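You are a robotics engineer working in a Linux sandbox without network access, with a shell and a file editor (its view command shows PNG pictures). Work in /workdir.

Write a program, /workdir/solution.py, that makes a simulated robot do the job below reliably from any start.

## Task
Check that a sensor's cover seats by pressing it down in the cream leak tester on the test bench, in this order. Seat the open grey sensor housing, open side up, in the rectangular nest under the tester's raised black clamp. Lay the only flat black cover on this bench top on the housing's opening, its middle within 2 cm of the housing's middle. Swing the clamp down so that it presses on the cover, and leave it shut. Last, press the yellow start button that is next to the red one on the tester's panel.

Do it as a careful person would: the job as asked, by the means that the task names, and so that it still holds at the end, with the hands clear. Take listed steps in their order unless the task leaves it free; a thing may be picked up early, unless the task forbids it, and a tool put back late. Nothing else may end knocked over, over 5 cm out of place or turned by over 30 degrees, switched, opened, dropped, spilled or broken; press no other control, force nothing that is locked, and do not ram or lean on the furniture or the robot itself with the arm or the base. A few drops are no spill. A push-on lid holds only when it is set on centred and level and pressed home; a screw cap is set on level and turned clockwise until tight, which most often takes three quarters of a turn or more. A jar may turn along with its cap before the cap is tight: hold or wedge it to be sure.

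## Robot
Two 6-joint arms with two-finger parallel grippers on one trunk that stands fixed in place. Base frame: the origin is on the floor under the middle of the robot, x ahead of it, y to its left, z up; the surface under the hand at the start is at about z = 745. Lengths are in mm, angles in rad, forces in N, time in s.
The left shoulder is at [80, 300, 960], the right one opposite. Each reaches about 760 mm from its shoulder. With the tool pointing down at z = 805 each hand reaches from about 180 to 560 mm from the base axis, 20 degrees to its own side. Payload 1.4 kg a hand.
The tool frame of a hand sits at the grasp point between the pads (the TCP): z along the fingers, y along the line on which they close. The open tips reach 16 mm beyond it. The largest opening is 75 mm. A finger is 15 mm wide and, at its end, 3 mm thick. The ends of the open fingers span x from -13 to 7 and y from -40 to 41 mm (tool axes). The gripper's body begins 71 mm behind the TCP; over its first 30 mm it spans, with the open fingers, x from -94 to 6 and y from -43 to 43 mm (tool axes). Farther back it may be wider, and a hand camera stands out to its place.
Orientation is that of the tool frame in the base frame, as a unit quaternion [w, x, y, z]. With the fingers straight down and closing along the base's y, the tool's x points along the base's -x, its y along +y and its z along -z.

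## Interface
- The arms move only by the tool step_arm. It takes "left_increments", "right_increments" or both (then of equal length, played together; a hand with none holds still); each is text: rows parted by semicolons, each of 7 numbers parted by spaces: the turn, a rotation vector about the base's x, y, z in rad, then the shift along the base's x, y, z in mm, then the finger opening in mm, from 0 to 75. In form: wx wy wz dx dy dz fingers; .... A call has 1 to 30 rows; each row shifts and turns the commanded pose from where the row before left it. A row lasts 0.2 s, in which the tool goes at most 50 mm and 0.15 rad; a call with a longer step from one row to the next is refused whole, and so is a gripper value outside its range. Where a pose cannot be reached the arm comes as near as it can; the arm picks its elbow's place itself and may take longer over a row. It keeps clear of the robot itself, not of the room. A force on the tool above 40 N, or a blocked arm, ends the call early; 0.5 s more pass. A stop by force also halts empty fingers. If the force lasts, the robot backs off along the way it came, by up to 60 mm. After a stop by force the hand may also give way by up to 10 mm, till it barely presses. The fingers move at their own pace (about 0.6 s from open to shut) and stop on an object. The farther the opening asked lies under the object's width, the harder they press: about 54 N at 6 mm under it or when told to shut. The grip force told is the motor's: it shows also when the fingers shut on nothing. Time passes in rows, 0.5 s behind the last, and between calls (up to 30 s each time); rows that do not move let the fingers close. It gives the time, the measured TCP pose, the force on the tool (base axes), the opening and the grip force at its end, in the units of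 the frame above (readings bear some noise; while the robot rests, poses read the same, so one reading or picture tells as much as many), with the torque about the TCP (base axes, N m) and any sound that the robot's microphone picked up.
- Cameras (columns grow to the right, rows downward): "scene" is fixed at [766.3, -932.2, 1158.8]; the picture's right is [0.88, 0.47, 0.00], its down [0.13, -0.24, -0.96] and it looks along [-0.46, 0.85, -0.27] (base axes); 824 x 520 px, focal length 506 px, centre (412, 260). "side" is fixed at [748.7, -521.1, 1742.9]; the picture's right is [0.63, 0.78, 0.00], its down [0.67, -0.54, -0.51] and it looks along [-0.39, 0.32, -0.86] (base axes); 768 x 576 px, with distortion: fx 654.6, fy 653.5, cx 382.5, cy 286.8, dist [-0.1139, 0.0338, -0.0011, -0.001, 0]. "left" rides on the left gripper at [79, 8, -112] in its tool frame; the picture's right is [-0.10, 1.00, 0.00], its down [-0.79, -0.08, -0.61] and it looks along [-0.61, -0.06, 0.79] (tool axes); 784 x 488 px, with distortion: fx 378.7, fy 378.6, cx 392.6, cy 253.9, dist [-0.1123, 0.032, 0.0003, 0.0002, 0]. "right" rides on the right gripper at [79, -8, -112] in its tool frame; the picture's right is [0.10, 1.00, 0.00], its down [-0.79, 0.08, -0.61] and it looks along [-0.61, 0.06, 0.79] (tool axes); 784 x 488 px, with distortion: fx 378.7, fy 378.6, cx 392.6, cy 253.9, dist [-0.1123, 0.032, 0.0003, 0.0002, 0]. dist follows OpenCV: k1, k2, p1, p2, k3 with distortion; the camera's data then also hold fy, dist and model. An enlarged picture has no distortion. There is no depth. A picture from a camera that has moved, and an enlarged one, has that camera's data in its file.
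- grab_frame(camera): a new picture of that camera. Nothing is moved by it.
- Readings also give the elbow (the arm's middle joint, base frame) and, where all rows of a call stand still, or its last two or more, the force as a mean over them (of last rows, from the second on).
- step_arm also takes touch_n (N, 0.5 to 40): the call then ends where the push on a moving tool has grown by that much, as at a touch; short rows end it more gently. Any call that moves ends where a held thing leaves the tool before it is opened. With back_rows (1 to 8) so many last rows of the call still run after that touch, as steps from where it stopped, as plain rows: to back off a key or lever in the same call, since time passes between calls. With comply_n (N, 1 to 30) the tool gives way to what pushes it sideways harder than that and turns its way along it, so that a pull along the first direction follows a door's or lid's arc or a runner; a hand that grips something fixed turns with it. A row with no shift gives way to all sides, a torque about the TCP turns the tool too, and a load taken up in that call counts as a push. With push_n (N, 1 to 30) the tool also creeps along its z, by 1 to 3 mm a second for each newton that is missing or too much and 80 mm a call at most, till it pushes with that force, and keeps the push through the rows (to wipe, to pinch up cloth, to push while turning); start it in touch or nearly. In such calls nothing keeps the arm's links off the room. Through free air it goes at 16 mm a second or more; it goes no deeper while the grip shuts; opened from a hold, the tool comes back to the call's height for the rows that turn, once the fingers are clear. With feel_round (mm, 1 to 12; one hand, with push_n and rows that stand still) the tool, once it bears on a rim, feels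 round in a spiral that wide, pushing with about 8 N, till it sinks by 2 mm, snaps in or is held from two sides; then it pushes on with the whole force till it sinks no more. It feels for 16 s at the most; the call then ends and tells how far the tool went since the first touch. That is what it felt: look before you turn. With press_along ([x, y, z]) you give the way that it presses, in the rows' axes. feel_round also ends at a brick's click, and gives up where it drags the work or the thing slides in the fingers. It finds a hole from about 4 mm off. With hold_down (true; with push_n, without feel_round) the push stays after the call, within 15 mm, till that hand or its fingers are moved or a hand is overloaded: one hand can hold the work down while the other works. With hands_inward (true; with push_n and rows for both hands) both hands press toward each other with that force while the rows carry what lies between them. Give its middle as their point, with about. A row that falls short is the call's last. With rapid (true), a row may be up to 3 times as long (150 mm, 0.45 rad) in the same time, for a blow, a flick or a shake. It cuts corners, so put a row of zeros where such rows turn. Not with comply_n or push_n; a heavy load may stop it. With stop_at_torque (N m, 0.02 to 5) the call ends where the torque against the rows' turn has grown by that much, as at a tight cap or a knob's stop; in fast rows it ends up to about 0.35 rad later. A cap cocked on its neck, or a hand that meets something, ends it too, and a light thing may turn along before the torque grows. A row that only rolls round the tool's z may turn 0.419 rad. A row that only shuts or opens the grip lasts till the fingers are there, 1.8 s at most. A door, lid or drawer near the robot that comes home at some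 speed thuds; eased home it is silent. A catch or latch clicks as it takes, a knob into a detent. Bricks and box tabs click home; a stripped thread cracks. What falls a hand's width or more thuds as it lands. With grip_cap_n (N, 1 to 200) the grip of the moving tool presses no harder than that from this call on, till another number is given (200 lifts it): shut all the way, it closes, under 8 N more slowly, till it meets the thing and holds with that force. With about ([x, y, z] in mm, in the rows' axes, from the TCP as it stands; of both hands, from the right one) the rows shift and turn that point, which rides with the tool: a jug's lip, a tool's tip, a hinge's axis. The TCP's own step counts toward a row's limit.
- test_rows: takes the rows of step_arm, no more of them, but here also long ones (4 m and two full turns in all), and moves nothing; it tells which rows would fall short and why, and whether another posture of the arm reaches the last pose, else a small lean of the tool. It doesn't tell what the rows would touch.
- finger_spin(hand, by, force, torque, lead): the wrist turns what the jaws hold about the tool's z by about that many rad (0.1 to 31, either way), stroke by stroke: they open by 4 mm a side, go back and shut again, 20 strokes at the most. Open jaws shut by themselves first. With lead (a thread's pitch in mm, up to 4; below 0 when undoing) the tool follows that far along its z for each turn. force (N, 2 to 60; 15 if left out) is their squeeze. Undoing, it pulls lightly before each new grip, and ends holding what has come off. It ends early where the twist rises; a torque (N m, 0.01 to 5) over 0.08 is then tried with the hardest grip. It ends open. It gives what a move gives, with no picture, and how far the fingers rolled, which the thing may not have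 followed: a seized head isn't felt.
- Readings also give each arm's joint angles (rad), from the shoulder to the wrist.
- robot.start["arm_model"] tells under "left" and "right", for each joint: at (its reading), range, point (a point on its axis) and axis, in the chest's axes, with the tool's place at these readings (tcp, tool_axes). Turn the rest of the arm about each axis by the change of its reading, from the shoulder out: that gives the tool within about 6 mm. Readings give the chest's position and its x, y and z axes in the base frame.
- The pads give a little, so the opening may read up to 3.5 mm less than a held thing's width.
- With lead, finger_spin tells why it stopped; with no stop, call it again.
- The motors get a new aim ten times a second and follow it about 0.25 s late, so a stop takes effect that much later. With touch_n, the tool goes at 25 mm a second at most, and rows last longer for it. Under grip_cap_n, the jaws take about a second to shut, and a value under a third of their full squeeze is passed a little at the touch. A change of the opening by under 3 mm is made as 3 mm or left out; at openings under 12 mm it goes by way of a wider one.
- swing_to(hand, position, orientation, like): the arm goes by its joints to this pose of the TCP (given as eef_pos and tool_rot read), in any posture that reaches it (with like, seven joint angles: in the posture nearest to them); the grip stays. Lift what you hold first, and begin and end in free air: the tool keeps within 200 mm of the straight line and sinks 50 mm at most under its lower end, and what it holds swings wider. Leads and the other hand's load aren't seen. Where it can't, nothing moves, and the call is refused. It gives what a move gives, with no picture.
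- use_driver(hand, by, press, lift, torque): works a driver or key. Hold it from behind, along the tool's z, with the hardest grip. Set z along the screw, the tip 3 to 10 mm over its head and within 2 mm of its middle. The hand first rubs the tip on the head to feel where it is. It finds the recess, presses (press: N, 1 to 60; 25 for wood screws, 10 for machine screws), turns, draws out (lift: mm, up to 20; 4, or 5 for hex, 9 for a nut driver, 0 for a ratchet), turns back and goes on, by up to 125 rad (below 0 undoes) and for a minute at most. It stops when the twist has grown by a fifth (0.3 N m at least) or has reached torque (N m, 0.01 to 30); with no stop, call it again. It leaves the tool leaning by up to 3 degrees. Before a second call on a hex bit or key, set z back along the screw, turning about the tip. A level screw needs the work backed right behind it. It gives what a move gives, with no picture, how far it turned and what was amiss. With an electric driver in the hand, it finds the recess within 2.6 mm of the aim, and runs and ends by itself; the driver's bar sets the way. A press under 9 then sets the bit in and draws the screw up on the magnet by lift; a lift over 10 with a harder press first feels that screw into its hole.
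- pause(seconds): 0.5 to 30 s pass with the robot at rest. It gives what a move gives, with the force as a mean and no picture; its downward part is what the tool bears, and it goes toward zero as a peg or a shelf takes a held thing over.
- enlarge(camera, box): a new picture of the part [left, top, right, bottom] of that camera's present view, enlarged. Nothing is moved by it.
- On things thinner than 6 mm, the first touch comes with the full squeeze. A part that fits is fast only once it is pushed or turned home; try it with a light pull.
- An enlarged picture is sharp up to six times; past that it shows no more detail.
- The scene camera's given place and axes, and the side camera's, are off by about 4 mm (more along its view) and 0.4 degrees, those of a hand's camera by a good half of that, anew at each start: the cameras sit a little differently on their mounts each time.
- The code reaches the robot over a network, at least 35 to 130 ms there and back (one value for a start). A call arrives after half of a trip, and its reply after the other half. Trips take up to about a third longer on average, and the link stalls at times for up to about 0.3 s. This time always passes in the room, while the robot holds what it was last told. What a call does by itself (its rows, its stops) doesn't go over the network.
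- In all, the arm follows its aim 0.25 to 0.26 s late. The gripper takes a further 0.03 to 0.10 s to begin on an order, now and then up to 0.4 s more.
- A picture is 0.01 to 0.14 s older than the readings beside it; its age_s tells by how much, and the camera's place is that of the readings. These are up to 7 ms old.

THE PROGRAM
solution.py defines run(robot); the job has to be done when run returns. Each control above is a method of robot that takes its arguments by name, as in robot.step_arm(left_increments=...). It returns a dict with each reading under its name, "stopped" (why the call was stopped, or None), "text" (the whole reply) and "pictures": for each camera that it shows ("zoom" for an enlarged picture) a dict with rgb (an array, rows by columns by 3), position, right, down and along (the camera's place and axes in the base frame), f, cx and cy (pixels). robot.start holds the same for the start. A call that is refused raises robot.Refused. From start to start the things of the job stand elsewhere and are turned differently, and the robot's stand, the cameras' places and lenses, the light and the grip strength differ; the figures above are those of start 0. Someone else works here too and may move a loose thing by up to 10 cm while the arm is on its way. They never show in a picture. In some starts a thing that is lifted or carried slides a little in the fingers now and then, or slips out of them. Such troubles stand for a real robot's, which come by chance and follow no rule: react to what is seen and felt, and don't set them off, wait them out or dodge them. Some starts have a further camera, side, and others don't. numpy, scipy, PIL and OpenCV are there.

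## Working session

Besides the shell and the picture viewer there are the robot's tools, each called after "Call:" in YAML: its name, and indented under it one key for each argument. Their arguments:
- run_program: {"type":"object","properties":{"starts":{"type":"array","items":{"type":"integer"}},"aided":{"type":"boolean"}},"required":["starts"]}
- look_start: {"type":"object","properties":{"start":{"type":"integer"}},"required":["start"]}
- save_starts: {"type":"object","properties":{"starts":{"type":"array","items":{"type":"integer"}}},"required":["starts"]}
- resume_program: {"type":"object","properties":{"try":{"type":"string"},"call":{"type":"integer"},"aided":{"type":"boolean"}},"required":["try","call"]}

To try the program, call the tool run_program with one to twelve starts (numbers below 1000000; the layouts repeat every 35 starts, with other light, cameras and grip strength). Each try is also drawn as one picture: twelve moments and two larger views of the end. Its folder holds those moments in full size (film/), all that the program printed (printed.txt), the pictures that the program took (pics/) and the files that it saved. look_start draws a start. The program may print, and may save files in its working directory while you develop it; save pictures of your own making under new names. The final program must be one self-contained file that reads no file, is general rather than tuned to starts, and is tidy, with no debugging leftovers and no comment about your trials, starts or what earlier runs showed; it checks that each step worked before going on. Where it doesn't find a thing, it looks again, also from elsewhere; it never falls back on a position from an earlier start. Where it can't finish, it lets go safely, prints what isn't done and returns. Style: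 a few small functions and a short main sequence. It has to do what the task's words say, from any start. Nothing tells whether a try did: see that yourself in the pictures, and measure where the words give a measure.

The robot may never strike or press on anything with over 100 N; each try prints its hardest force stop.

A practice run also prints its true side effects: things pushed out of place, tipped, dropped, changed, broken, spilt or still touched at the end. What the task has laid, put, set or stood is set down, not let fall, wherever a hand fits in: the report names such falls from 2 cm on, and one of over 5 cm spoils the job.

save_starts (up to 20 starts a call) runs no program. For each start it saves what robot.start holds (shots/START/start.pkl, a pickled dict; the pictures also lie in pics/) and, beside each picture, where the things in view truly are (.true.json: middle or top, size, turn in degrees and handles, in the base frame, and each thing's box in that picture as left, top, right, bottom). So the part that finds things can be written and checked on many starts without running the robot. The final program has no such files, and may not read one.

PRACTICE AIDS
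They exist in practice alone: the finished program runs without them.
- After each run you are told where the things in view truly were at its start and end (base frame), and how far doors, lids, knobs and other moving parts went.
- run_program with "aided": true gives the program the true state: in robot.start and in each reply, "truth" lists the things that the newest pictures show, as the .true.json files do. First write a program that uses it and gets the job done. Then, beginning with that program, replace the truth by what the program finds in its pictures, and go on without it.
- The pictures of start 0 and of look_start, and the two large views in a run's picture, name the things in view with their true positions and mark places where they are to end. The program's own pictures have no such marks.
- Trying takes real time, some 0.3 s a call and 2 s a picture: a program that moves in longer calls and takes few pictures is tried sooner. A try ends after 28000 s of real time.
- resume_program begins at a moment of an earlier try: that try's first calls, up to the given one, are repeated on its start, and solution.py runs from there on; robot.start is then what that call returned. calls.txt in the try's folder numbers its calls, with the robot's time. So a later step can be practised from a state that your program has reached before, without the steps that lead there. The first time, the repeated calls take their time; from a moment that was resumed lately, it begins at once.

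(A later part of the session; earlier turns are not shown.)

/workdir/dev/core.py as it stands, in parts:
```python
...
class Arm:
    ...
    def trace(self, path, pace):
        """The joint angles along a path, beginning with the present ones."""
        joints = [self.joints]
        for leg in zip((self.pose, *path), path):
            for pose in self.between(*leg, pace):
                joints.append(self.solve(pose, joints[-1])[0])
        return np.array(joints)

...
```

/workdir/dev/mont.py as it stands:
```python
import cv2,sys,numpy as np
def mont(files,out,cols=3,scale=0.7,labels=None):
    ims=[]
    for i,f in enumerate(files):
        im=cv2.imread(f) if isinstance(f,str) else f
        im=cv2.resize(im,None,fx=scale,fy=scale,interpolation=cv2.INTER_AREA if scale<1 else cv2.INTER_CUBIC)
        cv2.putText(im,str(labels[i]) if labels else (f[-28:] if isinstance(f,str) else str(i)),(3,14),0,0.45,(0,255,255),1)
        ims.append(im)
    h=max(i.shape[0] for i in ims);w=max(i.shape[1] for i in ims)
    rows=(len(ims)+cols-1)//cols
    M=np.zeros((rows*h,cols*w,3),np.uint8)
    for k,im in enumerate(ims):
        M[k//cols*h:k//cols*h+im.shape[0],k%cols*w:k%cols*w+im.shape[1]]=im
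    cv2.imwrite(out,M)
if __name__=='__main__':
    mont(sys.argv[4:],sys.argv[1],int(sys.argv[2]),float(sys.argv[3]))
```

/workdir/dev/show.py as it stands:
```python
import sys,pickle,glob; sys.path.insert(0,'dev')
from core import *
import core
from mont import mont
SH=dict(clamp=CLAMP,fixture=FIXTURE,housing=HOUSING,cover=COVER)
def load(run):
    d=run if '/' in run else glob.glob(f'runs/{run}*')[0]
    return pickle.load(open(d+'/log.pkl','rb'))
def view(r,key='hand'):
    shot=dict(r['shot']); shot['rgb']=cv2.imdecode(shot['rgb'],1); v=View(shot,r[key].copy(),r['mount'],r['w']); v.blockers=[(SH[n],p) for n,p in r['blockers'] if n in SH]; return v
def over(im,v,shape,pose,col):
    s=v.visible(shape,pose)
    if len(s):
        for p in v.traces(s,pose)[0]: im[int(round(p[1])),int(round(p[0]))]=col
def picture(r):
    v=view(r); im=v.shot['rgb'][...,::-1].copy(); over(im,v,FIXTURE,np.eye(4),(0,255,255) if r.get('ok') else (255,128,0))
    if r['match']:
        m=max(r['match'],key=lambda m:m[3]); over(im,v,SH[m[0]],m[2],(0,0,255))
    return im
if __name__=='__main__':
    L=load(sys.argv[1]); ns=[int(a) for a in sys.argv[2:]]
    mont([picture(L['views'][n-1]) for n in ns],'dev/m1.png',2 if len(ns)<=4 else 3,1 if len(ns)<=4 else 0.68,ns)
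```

```bash
cd /workdir && cut -c1-210 runs/014_start2/trace.txt | sed -n 190,260p; python3 dev/show.py 014_start2 27 28 29 31
```

```text
     move r 1 (0.6 2.3 61.8 | yaw 89.4 tilt 3.3) err [-3.1 -1.  -7.6] 0.8 F [ 0.  2. 19.] w 50.8 t 191.0
  look v32 right (3.4 3.2 69.9 | yaw 89.4 tilt 2.9) fix q 0.81 corr [-0.3 -0.1  0.4] [-0.2  0.2  0.1] play [-0.5 -0.1  2.8] off [-0.   0.1  0.2  3.3  1.3  0.8]
    match cover (3.5 3.6 52.4 | yaw -90.7 tilt 1.3) q 0.00 top 0.39 -1.27 in tool [ 0.4  0.  17.4]
     move r 1 (0.6 2.3 61.8 | yaw 89.4 tilt 3.3) err [-2.5 -0.7 -6.8] 1.1 F [-5.  1. 21.] w 50.8 t 193.2
     move r 1 (0.6 2.3 61.8 | yaw 89.4 tilt 3.3) err [-2.8 -0.3 -6.4] 1.1 F [-5.  1. 23.] w 50.8 t 194.4
     move r 1 (0.6 2.3 61.8 | yaw 89.4 tilt 3.3) err [-2.5 -0.2 -5.5] 1.0 F [-5.  0. 26.] w 50.8 t 195.7
  look v33 right (3.3 3.0 69.6 | yaw 89.5 tilt 3.3) fix q 0.80 corr [0.2 0.5 2.3] [ 0.  -0.2 -0. ] play [-0.3  0.4  4.7] off [-0.  -0.   0.3  3.3  1.3  0.8]
    match cover (3.5 3.7 52.2 | yaw -90.6 tilt 1.4) q 0.00 top 0.38 -1.27 in tool [ 0.3  0.1 17.3]
     move r 1 (0.6 2.3 61.8 | yaw 89.4 tilt 3.3) err [-2.7 -1.1 -6.8] 0.8 F [-9. -0. 27.] w 50.8 t 197.8
     move r 1 (0.6 2.3 61.8 | yaw 89.4 tilt 3.3) err [-2.  -0.8 -5.9] 0.6 F [-4.  2. 30.] w 50.8 t 199.1
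     move r 1 (0.6 2.3 61.8 | yaw 89.4 tilt 3.3) err [-0.5 -0.1 -3.4] 0.4 F [-2.  3. 32.] w 50.8 t 200.4
  look v34 right (3.5 3.0 69.3 | yaw 89.5 tilt 3.3) fix q 0.79 corr [2.4 0.6 4.1] [ 0.1 -0.6  0.1] play [1.9 0.9 8.2] off [-0.  -0.2  0.4  3.3  1.3  0.8]
    match cover (3.5 3.7 52.1 | yaw -90.0 tilt 1.8) q 0.00 top 0.39 -1.26 in tool [ 0.2  0.2 17.2]
<< steer -> True 53.2s
<< put -> True 123.3s
>> let_go right cover
  !! call 123 stopped in row 1 (right hand): the force on the tool passed its limit at 109 N (the readings are from after the stop); the commanded pose is now the measured one []
     move r 1 (11.0 6.6 77.4 | yaw 89.6 tilt 4.8) err [2.3 2.  5.7] 0.9 F [-2. -0. -2.] w 59.8 t 204.5
     move r 1 (11.0 6.6 77.4 | yaw 89.6 tilt 4.8) err [ 0.1 -0.  -0.4] 0.3 F [ 8.  3. -4.] w 59.8 t 206.0
     move r 2 (-19.0 6.6 132.4 | yaw 89.6 tilt 4.8) err [0.5 2.4 3.1] 0.6 F [ 1.  0. -3.] w 59.8 t 208.6
<< let_go -> None 21.9s
  look v35 right (-18.7 5.5 133.7 | yaw 89.6 tilt 4.7) fix q 0.46
    match cover (-15.5 17.7 46.0 | yaw 89.3 tilt 11.1) q 0.00 top 0.50 -1.09 in tool [-5.3 -0.9 88.4]
>> search [right, left] cover v35 [[housing, (-0.2 -0.7 31.3 | yaw 89.7 tilt 0.3)]]
   find v35 cover -> (21.1 37.9 28.9 | yaw 89.2 tilt 1.4) 2.4s
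<< search -> (21.1 37.9 28.9 | yaw 89.2 tilt 1.4) 2.4s
   lies_at (21.1 37.9 28.9 | yaw 89.2 tilt 1.4) (-0.1 -0.8 53.3 | yaw 89.7 tilt 0.3) -> False 
   plan [right, left] cover (21.1 37.9 28.9 | yaw 89.2 tilt 1.4) (-0.1 -0.8 53.3 | yaw 89.7 tilt 0.3) -> [right, (-0.0 0.0 16.0 | yaw -0.0 tilt 0.0), (-0.1 -0.8 53.3 | yaw 89.7 tilt 0.3)] 2.0s
>> take right cover (21.1 37.9 28.9 | yaw 89.2 tilt 1.4) (-0.0 0.0 16.0 | yaw -0.0 tilt 0.0) [[housing, (-0.2 -0.7 31.3 | yaw 89.7 tilt 0.3)]]
     move r 1 (-39.1 38.2 110.9 | yaw 89.2 tilt 1.4) err [ 0.2  0.7 -1.4] 0.5 F [-6. -4. -0.] w 63.7 t 216.8
  look v36 right (-39.3 37.6 112.3 | yaw 89.1 tilt 1.1) fix q 0.53
    match cover (24.0 37.5 25.6 | yaw 88.3 tilt 4.9) q 0.80 top 0.15 -1.14 in tool [ -1.9 -62.1  87.6]
     move r 2 (23.0 38.4 52.6 | yaw 88.3 tilt 4.9) err [33.3  2.5 -8.1] 6.7 F [-14.  -3.   5.] w 63.0 t 220.4
  look v37 right (-10.3 35.9 60.7 | yaw 88.1 tilt 6.3) fix q 0.61
    match cover (26.6 40.5 23.0 | yaw 91.5 tilt 12.5) q 0.00 top 1.12 -0.17 in tool [ -9.4 -38.4  35.2]
<< take -> False 19.0s
>> let_go right cover
     move r 1 (-10.3 35.9 75.7 | yaw 88.1 tilt 6.3) err [-4.4 10.7 -0.2] 1.0 F [-4. -1. -1.] w 63.7 t 222.8
     move r 1 (-10.3 35.9 75.7 | yaw 88.1 tilt 6.3) err [-2.9 -0.3 -3.7] 0.4 F [ 2.  0. -2.] w 63.7 t 224.2
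     move r 1 (-10.3 35.9 75.7 | yaw 88.1 tilt 6.3) err [-0.4 -0.7  0.9] 0.3 F [ 9.  5. -0.] w 63.7 t 225.5
     move r 2 (-40.3 35.9 130.7 | yaw 88.1 tilt 6.3) err [0.1 0.2 2.5] 0.3 F [ 0.  0. -2.] w 63.7 t 228.3
<< let_go -> None 17.4s
  look v38 right (-39.8 36.1 131.1 | yaw 88.2 tilt 6.5) fix q 0.64
    match cover (12.8 8.9 54.8 | yaw 109.9 tilt 26.6) q 0.00 top 0.91 0.00 in tool [ 17.9 -57.1  75.9]
>> search [right, left] cover v38 [[housing, (-0.2 -0.7 31.3 | yaw 89.7 tilt 0.3)]]
   find v38 cover -> (101.7 84.3 16.3 | yaw -2.3 tilt 6.3) 2.4s
<< search -> (101.7 84.3 16.3 | yaw -2.3 tilt 6.3) 2.4s
   lies_at (101.7 84.3 16.3 | yaw -2.3 tilt 6.3) (-0.1 -0.8 53.3 | yaw 89.7 tilt 0.3) -> False 
   plan [right, left] cover (101.7 84.3 16.3 | yaw -2.3 tilt 6.3) (-0.1 -0.8 53.3 | yaw 89.7 tilt 0.3) -> [right, (-5.5 0.0 17.4 | yaw -0.0 tilt 20.0), (-0.1 -0.8 53.3 | yaw 89.7 tilt 0.3)] 1.7s
>> take right cover (101.7 84.3 16.3 | yaw -2.3 tilt 6.3) (-5.5 0.0 17.4 | yaw -0.0 tilt 20.0) [[housing, (-0.2 -0.7 31.3 | yaw 89.7 tilt 0.3)]]
     move r 2 (4.9 85.9 96.8 | yaw -2.3 tilt 24.8) err [ 0.  -0.6 -1.9] 0.4 F [-9. -4. -0.] w 63.7 t 240.1
  look v39 right (4.9 86.5 98.7 | yaw -2.6 tilt 25.1) fix q 0.63
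    match cover (104.3 73.7 20.1 | yaw -0.5 tilt 6.9) q 0.00 top 0.13 -0.08 in tool [-57.8  -1.9 113.4]
<< take -> False 15.0s
>> let_go right cover
     move r 1 (4.9 86.5 113.7 | yaw -2.6 tilt 25.1) err [1.7 1.7 6. ] 1.0 F [-2. -1. -3.] w 63.7 t 242.5
     move r 1 (4.9 86.5 113.7 | yaw -2.6 tilt 25.1) err [-0.6 -0.6  0.1] 0.4 F [-0. -1. -2.] w 63.7 t 243.9
     move r 2 (4.9 86.5 134.5 | yaw -2.6 tilt 25.1) err [-0.7  0.2 -1.1] 0.2 F [ 1. -1. -3.] w 63.7 t 246.0
<< let_go -> None 11.5s
  look v40 right (3.0 85.5 127.2 | yaw -2.9 tilt 24.9) fix q 0.72 corr [-3.1 -1.2 -9.7] [-0.3  0.5 -0.3] play [-1.2 -0.2 -1.4] off [-0.  -0.2  0.4  3.3  1.3  0.8]
    match cover (32.8 1.5 43.4 | yaw 96.9 tilt 23.9) q 0.87 top 0.30 -1.00 in tool [  6.6 -74.8  96.6]
   lies_at (32.8 1.5 43.4 | yaw 96.9 tilt 23.9) (-0.1 -0.8 53.3 | yaw 89.7 tilt 0.3) -> False 
```

View /workdir/dev/m1.png

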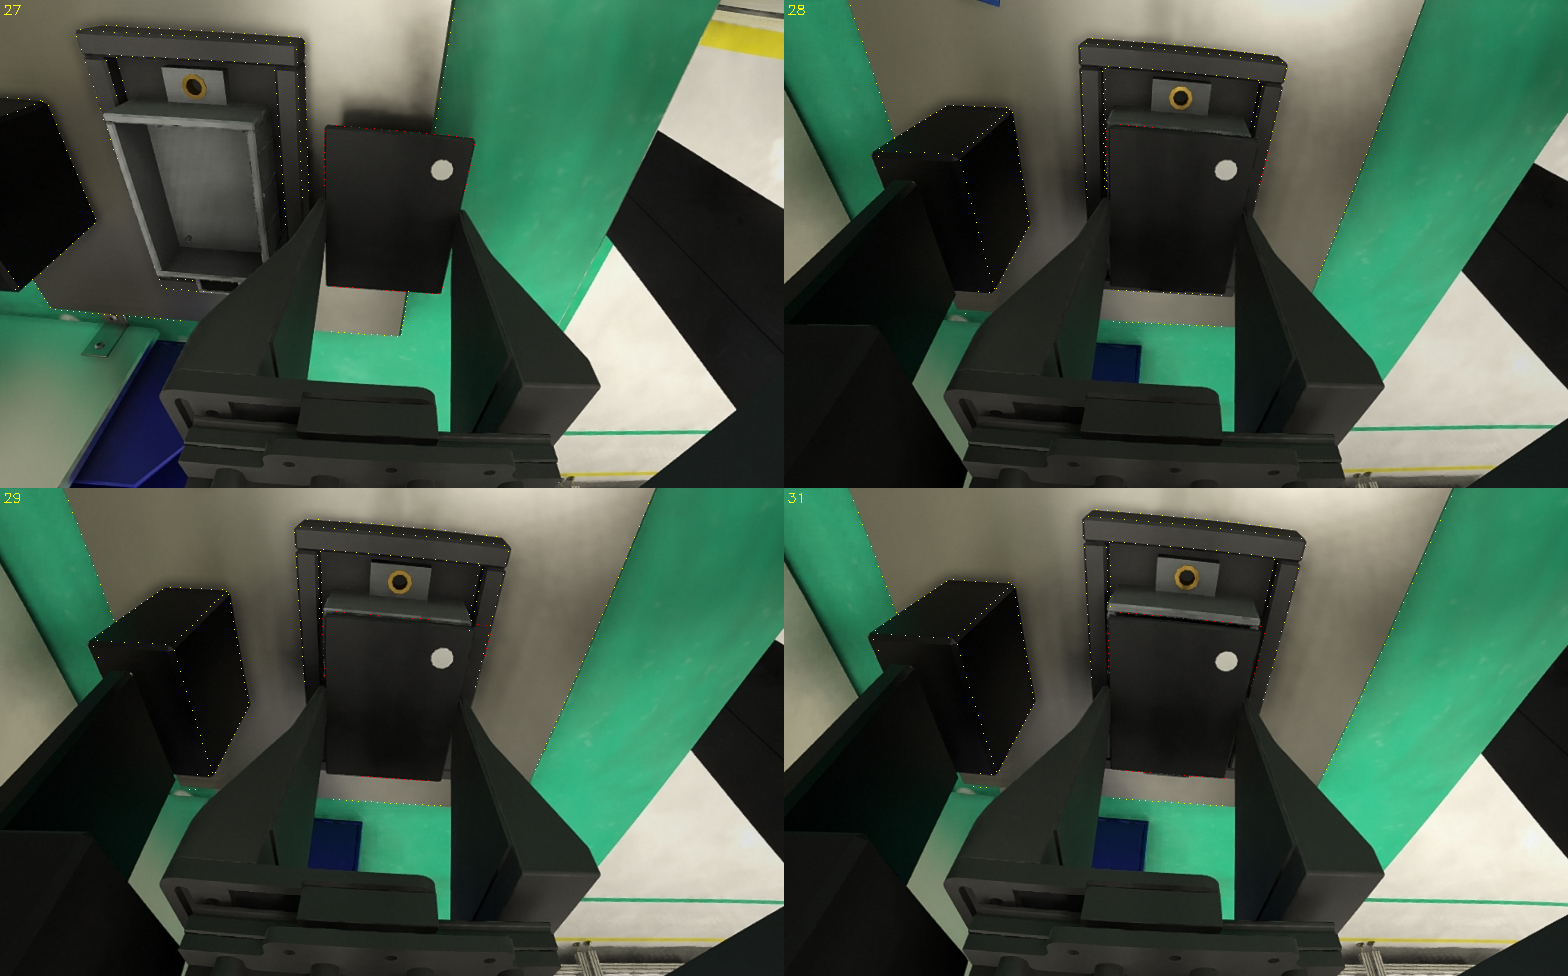

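```bash
cd /workdir && cat > dev/br.sh <<'EOF'
#!/bin/sh
# brief trace: no moves
grep -v "^     move\|^     push\|lies_at\|hook_angle" runs/$1/trace.txt | sed -e 's/ corr .*//' -e 's/\[\[housing.*//' -e 's/\[right, left\] //' | cut -c1-150
EOF
chmod +x dev/br.sh; dev/br.sh 014_start0 | sed -n '30,135p'
```

```text
    match housing (-64.0 184.1 6.7 | yaw 98.6 tilt 1.3) q 0.86 top 0.55 -0.89 in tool [ 1.5  0.3 48.9]
  look v8 right (-65.8 182.5 30.2 | yaw 98.5 tilt 1.3) fix q 0.00
    match housing (-64.4 182.6 6.1 | yaw 98.5 tilt 1.4) q 0.80 top 0.48 -0.97 in tool [ 0.5 -1.7 24.1]
  look v9 right (-66.6 180.5 39.7 | yaw 98.3 tilt 1.6) fix q 0.00
    match housing (-68.1 179.9 15.4 | yaw 98.3 tilt 1.8) q 0.81 top 0.37 -1.11 in tool [ 0.5  0.9 24.3]
<< take -> True 25.9s
>> put right (0.0 0.0 30.0 | yaw 90.0 tilt 0.0) []
  look v10 right (-71.2 6.3 65.9 | yaw 90.1 tilt 0.3) fix q 0.84
    match housing (-71.9 5.8 41.4 | yaw 90.1 tilt 0.3) q 0.75 top 0.45 -1.16 in tool [ 0.3  0.8 24.5]
>> steer right (0.0 0.0 43.2 | yaw 90.0 tilt 0.0) 2 []
  look v11 right (3.9 -0.3 67.7 | yaw 90.2 tilt 0.7) fix q 0.79
    match housing (2.8 -1.2 43.8 | yaw 90.2 tilt 1.0) q 0.81 top 0.45 -1.21 in tool [ 0.7  0.8 24. ]
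  look v12 right (0.2 -1.2 65.7 | yaw 89.7 tilt 0.3) fix q 0.76
    match housing (-0.5 -2.2 41.8 | yaw 89.8 tilt 0.4) q 0.73 top 0.41 -1.19 in tool [ 0.9  0.8 23.8]
  look v13 right (0.6 0.6 68.0 | yaw 89.7 tilt 0.8) fix q 0.77
    match housing (0.0 -0.0 44.1 | yaw 89.8 tilt 0.5) q 0.77 top 0.40 -1.20 in tool [ 0.8  0.8 23.9]
<< steer -> True 21.0s
>> steer right (0.0 0.0 29.0 | yaw 90.0 tilt 0.0) 2 []
  look v14 right (2.7 2.2 55.3 | yaw 90.1 tilt 0.6) fix q 0.79
    match housing (2.1 1.5 31.7 | yaw 90.2 tilt 0.5) q 0.77 top 0.43 -1.19 in tool [ 0.8  0.8 23.6]
  look v15 right (2.2 2.1 55.3 | yaw 89.7 tilt 0.6) fix q 0.82
    match housing (1.6 1.2 31.7 | yaw 89.9 tilt 0.3) q 0.78 top 0.43 -1.20 in tool [ 0.9  0.8 23.6]
  look v16 right (2.2 2.1 55.3 | yaw 90.0 tilt 0.6) fix q 0.82
    match housing (1.6 1.3 31.8 | yaw 90.2 tilt 0.5) q 0.78 top 0.45 -1.19 in tool [ 0.8  0.8 23.5]
  look v17 right (2.0 2.0 55.2 | yaw 90.0 tilt 0.4) fix q 0.81
    match housing (1.4 1.1 31.6 | yaw 90.2 tilt 0.2) q 0.76 top 0.42 -1.19 in tool [ 0.9  0.8 23.5]
<< steer -> True 38.7s
<< put -> True 76.1s
>> let_go right housing
<< let_go -> None 12.2s
  look v18 right (-28.7 1.0 126.4 | yaw 90.0 tilt 0.8) fix q 0.73
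    match housing (0.7 1.3 31.0 | yaw 90.1 tilt 0.6) q 0.89 top 0.65 -0.63 in tool [ -0.9 -28.1  95.7]
<< bring -> (0.7 1.3 31.0 | yaw 90.1 tilt 0.6) 158.7s
>> bring cover (0.7 1.1 53.0 | yaw 90.1 tilt 0.6) v1 
    match cover (31.2 -5.9 84.9 | yaw 89.7 tilt 7.1) q 0.00 top 1.38 -1.94 in tool [-189.8  -55.9  240. ]
>> search cover v1 
   find v1 cover -> (-50.4 -257.5 -3.9 | yaw 168.7 tilt 1.3) 2.4s
<< search -> (-50.4 -257.5 -3.9 | yaw 168.7 tilt 1.3) 2.4s
   plan cover (-50.4 -257.5 -3.9 | yaw 168.7 tilt 1.3) (0.7 1.1 53.0 | yaw 90.1 tilt 0.6) -> [right, (0.0 -0.0 16.0 | yaw 180.0 tilt 0.0), (0.7 1.1 53
>> take right cover (-50.4 -257.5 -3.9 | yaw 168.7 tilt 1.3) (0.0 -0.0 16.0 | yaw 180.0 tilt 0.0) 
  look v19 right (-51.8 -248.8 77.3 | yaw -10.8 tilt 0.3) fix q 0.74
    match cover (-50.0 -252.4 1.3 | yaw 168.1 tilt 1.0) q 0.99 top 0.12 -0.99 in tool [-2.6 -2.9 76. ]
  look v20 right (-51.1 -251.6 27.3 | yaw -12.2 tilt 0.7) fix q 0.00
    match cover (-49.2 -252.5 1.3 | yaw 168.1 tilt 1.0) q 1.00 top 0.13 -1.13 in tool [-2.4 -0.4 26. ]
  look v21 right (-46.0 -254.2 17.3 | yaw -11.7 tilt 1.4) fix q 0.00
    match cover (-49.0 -250.6 0.6 | yaw 168.4 tilt 1.0) q 1.00 top 0.11 -1.08 in tool [ 3.9  3.3 16.6]
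  look v22 right (-48.7 -251.7 28.7 | yaw -11.6 tilt 1.1) fix q 0.00
    match cover (-52.1 -250.6 12.0 | yaw 168.4 tilt 1.1) q 1.00 top 0.19 -1.13 in tool [ 3.5  0.8 16.7]
<< take -> True 37.7s
>> put right (0.7 1.1 53.0 | yaw 90.1 tilt 0.6) 
  look v23 right (-79.9 -3.4 63.7 | yaw -90.1 tilt 1.5) fix q 0.87
    match cover (-80.0 -0.3 46.6 | yaw 89.1 tilt 2.4) q 0.90 top 0.27 -1.37 in tool [ 3.   0.4 17.1]
>> steer right (0.7 1.1 60.0 | yaw 90.1 tilt 0.6) 2 
  look v24 right (-0.1 -2.2 77.0 | yaw -88.9 tilt 0.5) fix q 0.84
    match cover (0.7 -0.8 58.7 | yaw 91.3 tilt 1.2) q 0.00 top 0.33 -1.35 in tool [ 1.6  0.6 18.3]
<< steer -> True 3.8s
>> steer right (0.7 1.1 52.0 | yaw 90.1 tilt 0.6) 2 
  look v25 right (-0.0 -4.3 70.1 | yaw -89.4 tilt 0.6) fix q 0.84
    match cover (0.6 -3.0 53.6 | yaw 90.4 tilt 2.9) q 0.00 top 0.33 -1.33 in tool [ 1.3  0.5 16.6]
  look v26 right (-0.0 -4.0 70.3 | yaw -89.4 tilt 0.8) fix q 0.85
    match cover (0.5 -2.6 54.1 | yaw 90.2 tilt 2.8) q 0.00 top 0.32 -1.33 in tool [ 1.5  0.3 16.2]
  look v27 right (0.5 -0.7 70.3 | yaw -88.9 tilt 0.8) fix q 0.84
    match cover (1.0 2.4 53.1 | yaw 90.8 tilt 1.1) q 0.00 top 0.33 -1.33 in tool [ 3.1  0.4 17.1]
<< steer -> True 32.0s
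<< put -> True 62.0s
>> let_go right cover
<< let_go -> None 14.0s
  look v28 right (-30.5 -3.2 132.5 | yaw -89.3 tilt 0.2) fix q 0.87
    match cover (-1.6 5.6 70.4 | yaw 91.4 tilt 4.7) q 0.80 top 0.22 -1.06 in tool [ 8.5 29.2 61.9]
   plan cover (-1.6 5.6 70.4 | yaw 91.4 tilt 4.7) (0.7 1.1 53.0 | yaw 90.1 tilt 0.6) -> [right, (-0.0 0.0 16.0 | yaw -0.0 tilt 0.0), (0.7 1.1 53.0 | y
>> take right cover (-1.6 5.6 70.4 | yaw 91.4 tilt 4.7) (-0.0 0.0 16.0 | yaw -0.0 tilt 0.0) 
  look v29 right (-31.8 3.1 132.0 | yaw 90.8 tilt 5.0) fix q 0.81
    match cover (-4.1 -10.0 83.8 | yaw 90.1 tilt 15.8) q 0.00 top 0.31 -0.92 in tool [ 17.6 -26.3  47.6]
<< take -> False 16.4s
>> let_go right cover
<< let_go -> None 8.8s
  look v30 right (-30.4 4.4 147.2 | yaw 90.9 tilt 5.4) fix q 0.81
    match cover (0.5 5.0 48.5 | yaw 91.1 tilt 0.8) q 0.91 top 0.10 -0.86 in tool [  8.6 -27.4  99.4]
   plan cover (0.5 5.0 48.5 | yaw 91.1 tilt 0.8) (0.7 1.1 53.0 | yaw 90.1 tilt 0.6) -> [right, (-0.0 0.0 16.0 | yaw -0.0 tilt 0.0), (0.7 1.1 53.0 | ya
>> take right cover (0.5 5.0 48.5 | yaw 91.1 tilt 0.8) (-0.0 0.0 16.0 | yaw -0.0 tilt 0.0) 
  look v31 right (-30.6 4.9 130.5 | yaw 91.4 tilt 0.7) fix q 0.81
    match cover (-3.5 -0.9 65.0 | yaw 90.4 tilt 4.2) q 0.96 top 0.17 -0.93 in tool [  6.  -27.6  65.2]
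  look v32 right (-4.2 3.1 90.7 | yaw 90.5 tilt 4.8) fix q 0.72
    match cover (0.0 1.2 57.6 | yaw 90.6 tilt 2.6) q 0.93 top 0.19 -1.07 in tool [-0.9 -4.3 33.2]
  look v33 right (0.1 -1.9 65.5 | yaw 91.0 tilt 3.6) fix q 0.78
    match cover (-0.6 0.7 52.6 | yaw 91.4 tilt 0.3) q 0.96 top 0.28 -1.23 in tool [-3.3  0.2 12.8]
  look v34 right (-0.1 -2.0 73.0 | yaw 91.2 tilt 3.8) fix q 0.71
    match cover (-1.8 -0.4 63.7 | yaw 91.3 tilt 2.4) q 0.00 top 0.31 -1.27 in tool [-2.2  1.3  9.3]
<< take -> True 33.8s
>> put right (0.7 1.1 53.0 | yaw -89.9 tilt 0.6) 
  look v35 right (-81.2 5.8 61.4 | yaw -89.9 tilt 0.5) fix q 0.87
    match cover (-80.3 0.8 48.9 | yaw -88.7 tilt 1.6) q 0.00 top 0.38 -1.50 in tool [-5.   0.8 12.5]
>> steer right (0.7 1.1 60.0 | yaw -89.9 tilt 0.6) 2 
  look v36 right (2.6 0.4 75.7 | yaw -90.1 tilt 1.2) fix q 0.74
    match cover (3.3 -4.4 63.2 | yaw -89.0 tilt 1.0) q 0.00 top 0.43 -1.47 in tool [-5.   0.8 12.5]
<< steer -> True 10.6s
>> steer right (0.7 1.1 52.0 | yaw -89.9 tilt 0.6) 2 
  look v37 right (0.7 -0.2 69.3 | yaw -90.2 tilt 0.6) fix q 0.75
    match cover (1.3 -5.0 56.9 | yaw -89.5 tilt 1.4) q 0.00 top 0.46 -1.46 in tool [-5.   0.6 12.3]
<< steer -> True 13.4s
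<< put -> True 73.7s
>> let_go right cover
<< let_go -> None 19.0s
  look v38 right (-29.8 -1.5 133.4 | yaw -90.1 tilt 0.6) fix q 0.84
    match cover (-1.2 1.8 71.1 | yaw 89.1 tilt 2.7) q 0.89 top 0.25 -1.01 in tool [ 2.7 28.5 62.4]
   plan cover (-1.2 1.8 71.1 | yaw 89.1 tilt 2.7) (0.7 1.1 53.0 | yaw 90.1 tilt 0.6) -> [right, (0.0 -0.0 16.0 | yaw 180.0 tilt 0.0), (0.7 1.1 53.0 | 
```

```bash
cd /workdir && dev/br.sh 014_start3 | grep -v "^<<\|look" | sed -n '1,95p'
```

```text
>> survey right
>> bring housing (0.0 0.0 30.0 | yaw 90.0 tilt 0.0) v1 []
    match housing (3.9 -14.3 41.8 | yaw 103.9 tilt 23.5) q 0.00 top 0.21 -0.50 in tool [-180.1  -24.9  303.2]
>> search housing v1 []
   find v1 housing -> (-49.9 165.5 3.5 | yaw 29.2 tilt 1.1) 5.7s
   plan housing (-49.9 165.5 3.5 | yaw 29.2 tilt 1.1) (0.0 0.0 30.0 | yaw 90.0 tilt 0.0) -> [right, (-5.5 0.0 27.4 | yaw -0.0 tilt 20.0), (0.0 0.0 30.
>> take right housing (-49.9 165.5 3.5 | yaw 29.2 tilt 1.1) (-5.5 0.0 27.4 | yaw -0.0 tilt 20.0) []
    match housing (-50.1 169.0 4.6 | yaw 29.1 tilt 0.9) q 0.86 top 0.56 -0.76 in tool [25.9  4.8 98.5]
    match housing (-27.4 201.9 15.4 | yaw 45.3 tilt 1.8) q 0.15 top 0.69 -0.53 in tool [-30.9  14.6  42.3]
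>> let_go right housing
    match housing (8.0 -0.2 40.9 | yaw 90.4 tilt 36.4) q 0.66 top inf inf in tool [  43.6 -178.8   52.6]
>> search housing v4 []
   find v4 housing -> (-43.5 266.4 6.4 | yaw 34.0 tilt 1.7) 2.4s
   plan housing (-43.5 266.4 6.4 | yaw 34.0 tilt 1.7) (0.0 0.0 30.0 | yaw 90.0 tilt 0.0) -> [left, (-0.0 0.0 26.0 | yaw -0.0 tilt 0.0), (-110.0 175.0 
>> survey left
>> take left housing (-43.5 266.4 6.4 | yaw 34.0 tilt 1.7) (-0.0 0.0 26.0 | yaw -0.0 tilt 0.0) []
    match housing (-65.3 279.0 -4.1 | yaw 34.1 tilt 2.8) q 0.56 top 0.61 -0.36 in tool [ 12.3  19.3 109.6]
>> let_go left housing
    match housing (0.0 0.0 30.0 | yaw 90.0 tilt 0.0) q 0.00 top inf inf in tool [ 116.5 -247.2   99.7]
>> search housing v7 []
   find v7 housing -> (-37.4 270.4 1.0 | yaw 34.1 tilt 1.1) 2.4s
   plan housing (-37.4 270.4 1.0 | yaw 34.1 tilt 1.1) (0.0 0.0 30.0 | yaw 90.0 tilt 0.0) -> [left, (-2.8 0.0 27.0 | yaw -0.0 tilt 10.0), (-110.0 175.0
>> take left housing (-37.4 270.4 1.0 | yaw 34.1 tilt 1.1) (-2.8 0.0 27.0 | yaw -0.0 tilt 10.0) []
    match housing (-39.5 269.6 0.8 | yaw 33.9 tilt 0.8) q 0.98 top 0.60 -0.48 in tool [12.7 -4.1 93.6]
    match housing (-40.9 270.5 0.0 | yaw 34.1 tilt 0.4) q 0.88 top 0.62 -0.79 in tool [ 5.7  3.2 48.4]
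    match housing (-38.6 272.6 0.9 | yaw 34.5 tilt 0.4) q 0.87 top 0.63 -1.05 in tool [-3.2 -1.8 21.7]
>> let_go left housing
    match housing (0.0 0.0 30.0 | yaw 90.0 tilt 0.0) q 0.00 top inf inf in tool [ 119.6 -251.3   41.3]
>> search housing v11 []
   find v11 housing -> (-40.1 270.7 0.1 | yaw 34.1 tilt 0.7) 2.6s
   plan housing (-40.1 270.7 0.1 | yaw 34.1 tilt 0.7) (0.0 0.0 30.0 | yaw 90.0 tilt 0.0) -> [left, (-2.8 0.0 27.0 | yaw -0.0 tilt 10.0), (-110.0 175.0
>> take left housing (-40.1 270.7 0.1 | yaw 34.1 tilt 0.7) (-2.8 0.0 27.0 | yaw -0.0 tilt 10.0) []
    match housing (-39.4 272.1 0.6 | yaw 34.4 tilt 0.5) q 0.97 top 0.57 -0.46 in tool [ 14.8   2.7 102. ]
    match housing (-39.3 273.0 0.1 | yaw 34.4 tilt 0.4) q 0.89 top 0.60 -0.71 in tool [ 6.   3.  50.2]
    match housing (-38.2 272.5 1.4 | yaw 34.3 tilt 0.5) q 0.87 top 0.64 -0.98 in tool [ 2.7 -0.8 23.8]
    match housing (-38.7 272.9 16.4 | yaw 34.4 tilt 0.7) q 0.91 top 0.71 -1.00 in tool [ 3.2 -0.1 25.3]
>> put left (-110.0 175.0 0.0 | yaw -60.0 tilt 0.0) []
    match housing (-111.7 177.7 47.1 | yaw -59.6 tilt 0.3) q 0.79 top 0.58 -1.25 in tool [ 3.3 -0.  25.3]
>> steer left (-110.0 175.0 7.0 | yaw -60.0 tilt 0.0) 6 []
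    match housing (-109.7 174.9 6.6 | yaw -59.6 tilt 0.2) q 0.83 top 0.56 -1.32 in tool [ 3.  -0.  25.6]
>> steer left (-110.0 175.0 -3.0 | yaw -60.0 tilt 0.0) 6 []
    match housing (-108.2 174.3 0.8 | yaw -60.1 tilt 0.5) q 0.81 top 0.55 -1.35 in tool [ 3.  -0.  25.6]
>> let_go left housing
    match housing (-5.1 12.2 42.7 | yaw 92.5 tilt 21.6) q 0.53 top 0.97 -1.22 in tool [-185.4   10.9   82.9]
>> search housing v19 []
   find v19 housing -> (-107.9 172.6 1.0 | yaw 119.7 tilt 1.6) 2.3s
   plan housing (-107.9 172.6 1.0 | yaw 119.7 tilt 1.6) (0.0 0.0 30.0 | yaw 90.0 tilt 0.0) -> [right, (0.0 -0.0 26.0 | yaw 180.0 tilt 0.0), (0.0 0.0 3
>> take right housing (-107.9 172.6 1.0 | yaw 119.7 tilt 1.6) (0.0 -0.0 26.0 | yaw 180.0 tilt 0.0) []
    match housing (-114.3 170.6 2.7 | yaw 120.7 tilt 0.5) q 0.91 top 0.80 -0.50 in tool [  4.5  -7.9 100.5]
    match housing (-114.6 170.7 3.9 | yaw 120.8 tilt 0.7) q 0.91 top 0.57 -0.94 in tool [-4.2  0.9 45.2]
    match housing (-113.1 168.8 3.2 | yaw 120.6 tilt 0.7) q 0.94 top 0.61 -1.01 in tool [-1.6 -0.  27.3]
    match housing (-116.5 166.4 10.9 | yaw 120.7 tilt 0.8) q 0.91 top 0.59 -1.11 in tool [-1.6  0.6 25.6]
>> put right (0.0 0.0 30.0 | yaw 90.0 tilt 0.0) []
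    match housing (-77.9 3.5 43.1 | yaw 89.5 tilt 1.1) q 0.81 top 0.57 -1.30 in tool [-1.5  0.5 25.5]
>> steer right (0.0 0.0 43.2 | yaw 90.0 tilt 0.0) 2 []
    match housing (0.8 -1.0 42.2 | yaw 90.3 tilt 0.3) q 0.89 top 0.48 -1.27 in tool [-1.5  0.6 25.4]
>> steer right (0.0 0.0 29.0 | yaw 90.0 tilt 0.0) 2 []
    match housing (-0.1 -1.6 30.9 | yaw 89.8 tilt 0.2) q 0.86 top 0.49 -1.27 in tool [-1.6  0.6 25.3]
>> let_go right housing
    match housing (0.2 -1.7 30.9 | yaw 89.4 tilt 0.6) q 0.93 top 0.52 -0.85 in tool [-0.5 29.2 97.6]
>> bring cover (0.2 -1.5 52.9 | yaw 89.4 tilt 0.6) v1 
    match cover (10.6 8.5 85.6 | yaw 87.3 tilt 27.7) q 0.00 top 1.45 -1.76 in tool [-198.4   -2.   262.9]
>> search cover v1 
   find v1 cover -> (-33.1 -287.1 -3.6 | yaw -1.0 tilt 0.8) 2.7s
   plan cover (-33.1 -287.1 -3.6 | yaw -1.0 tilt 0.8) (0.2 -1.5 52.9 | yaw 89.4 tilt 0.6) -> [right, (-0.0 0.0 16.0 | yaw -0.0 tilt 0.0), (0.2 -1.5 52
>> take right cover (-33.1 -287.1 -3.6 | yaw -1.0 tilt 0.8) (-0.0 0.0 16.0 | yaw -0.0 tilt 0.0) 
    match cover (-34.3 -283.7 3.8 | yaw -1.3 tilt 1.1) q 0.98 top 0.16 -1.06 in tool [-4.1 -3.2 74.5]
    match cover (-33.4 -282.7 3.2 | yaw -1.3 tilt 1.7) q 1.00 top 0.20 -1.18 in tool [-0.4  2.5 28. ]
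    match cover (-33.4 -280.0 2.5 | yaw -1.0 tilt 1.6) q 1.00 top 0.23 -1.18 in tool [ 1.4  2.8 17. ]
    match cover (-35.6 -280.6 14.0 | yaw -1.5 tilt 1.9) q 0.00 top 0.33 -1.21 in tool [ 1.3  0.6 17.1]
>> put right (0.2 -1.5 52.9 | yaw -90.6 tilt 0.6) 
    match cover (-76.5 -3.2 44.2 | yaw -90.4 tilt 1.3) q 0.00 top 0.39 -1.51 in tool [-0.6  0.6 18.7]
>> steer right (0.2 -1.5 59.9 | yaw -90.6 tilt 0.6) 2 
    match cover (0.9 -3.1 54.2 | yaw -90.2 tilt 1.5) q 0.00 top 0.46 -1.48 in tool [-0.6  0.5 18.1]
    match cover (-0.5 -3.4 58.4 | yaw -90.6 tilt 0.4) q 0.00 top 0.48 -1.48 in tool [-0.6  0.5 18.8]
>> steer right (0.2 -1.5 51.9 | yaw -90.6 tilt 0.6) 2 
    match cover (5.9 -0.3 56.2 | yaw -91.8 tilt 3.9) q 0.00 top 0.52 -1.45 in tool [ 0.1  0.4 14.4]
    match cover (0.1 2.9 60.7 | yaw -91.0 tilt 1.4) q 0.00 top 0.52 -1.45 in tool [ 2.3 -1.9  9.5]
    match cover (-0.6 -0.3 54.6 | yaw -90.9 tilt 5.2) q 0.00 top 0.52 -1.46 in tool [-0.7  0.3 15.3]
    match cover (-0.3 -0.5 54.3 | yaw -90.1 tilt 5.3) q 0.00 top 0.51 -1.45 in tool [-0.9  0.5 15.7]
>> let_go right cover
    match cover (-12.2 3.5 73.2 | yaw 90.1 tilt 0.8) q 0.00 top 0.37 -1.13 in tool [ 7.  18.8 59.6]
>> search cover v39 
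   find v39 cover -> None 2.4s
   find v40 cover -> (86.4 60.5 24.2 | yaw 14.0 tilt 10.2) 2.3s
   plan cover (86.4 60.5 24.2 | yaw 14.0 tilt 10.2) (0.2 -1.5 52.9 | yaw 89.4 tilt 0.6) -> [right, (-8.0 0.0 17.4 | yaw -0.0 tilt 30.0), (0.2 -1.5 52.
>> take right cover (86.4 60.5 24.2 | yaw 14.0 tilt 10.2) (-8.0 0.0 17.4 | yaw -0.0 tilt 30.0) 
    match cover (83.1 68.9 24.7 | yaw 0.4 tilt 1.4) q 0.00 top 0.30 -0.11 in tool [-54.6 -16.5 121.3]
>> let_go right cover
    match cover (-6.5 -0.0 52.7 | yaw 90.3 tilt 1.3) q 0.97 top 0.17 -1.09 in tool [ 28.3 -62.5  61.5]
   plan cover (-6.5 -0.0 52.7 | yaw 90.3 tilt 1.3) (0.2 -1.5 52.9 | yaw 89.4 tilt 0.6) -> [right, (0.0 -0.0 16.0 | yaw 180.0 tilt 0.0), (0.2 -1.5 52.9
>> take right cover (-6.5 -0.0 52.7 | yaw 90.3 tilt 1.3) (0.0 -0.0 16.0 | yaw 180.0 tilt 0.0) 
    match cover (-13.0 4.4 74.3 | yaw 90.0 tilt 1.2) q 0.00 top 0.39 -1.23 in tool [-0.3 24.2 57.6]
>> let_go right cover
    match cover (-12.7 4.1 76.4 | yaw 89.9 tilt 1.1) q 0.00 top 0.45 -1.15 in tool [ 0.1 23.2 72.1]
```

```bash
cd /workdir && python3 dev/show.py 014_start3 36 39 40 42; cp dev/m1.png dev/m2.png; python3 dev/show.py 014_start0 25 28 29 30
```

```text
(no output)
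```

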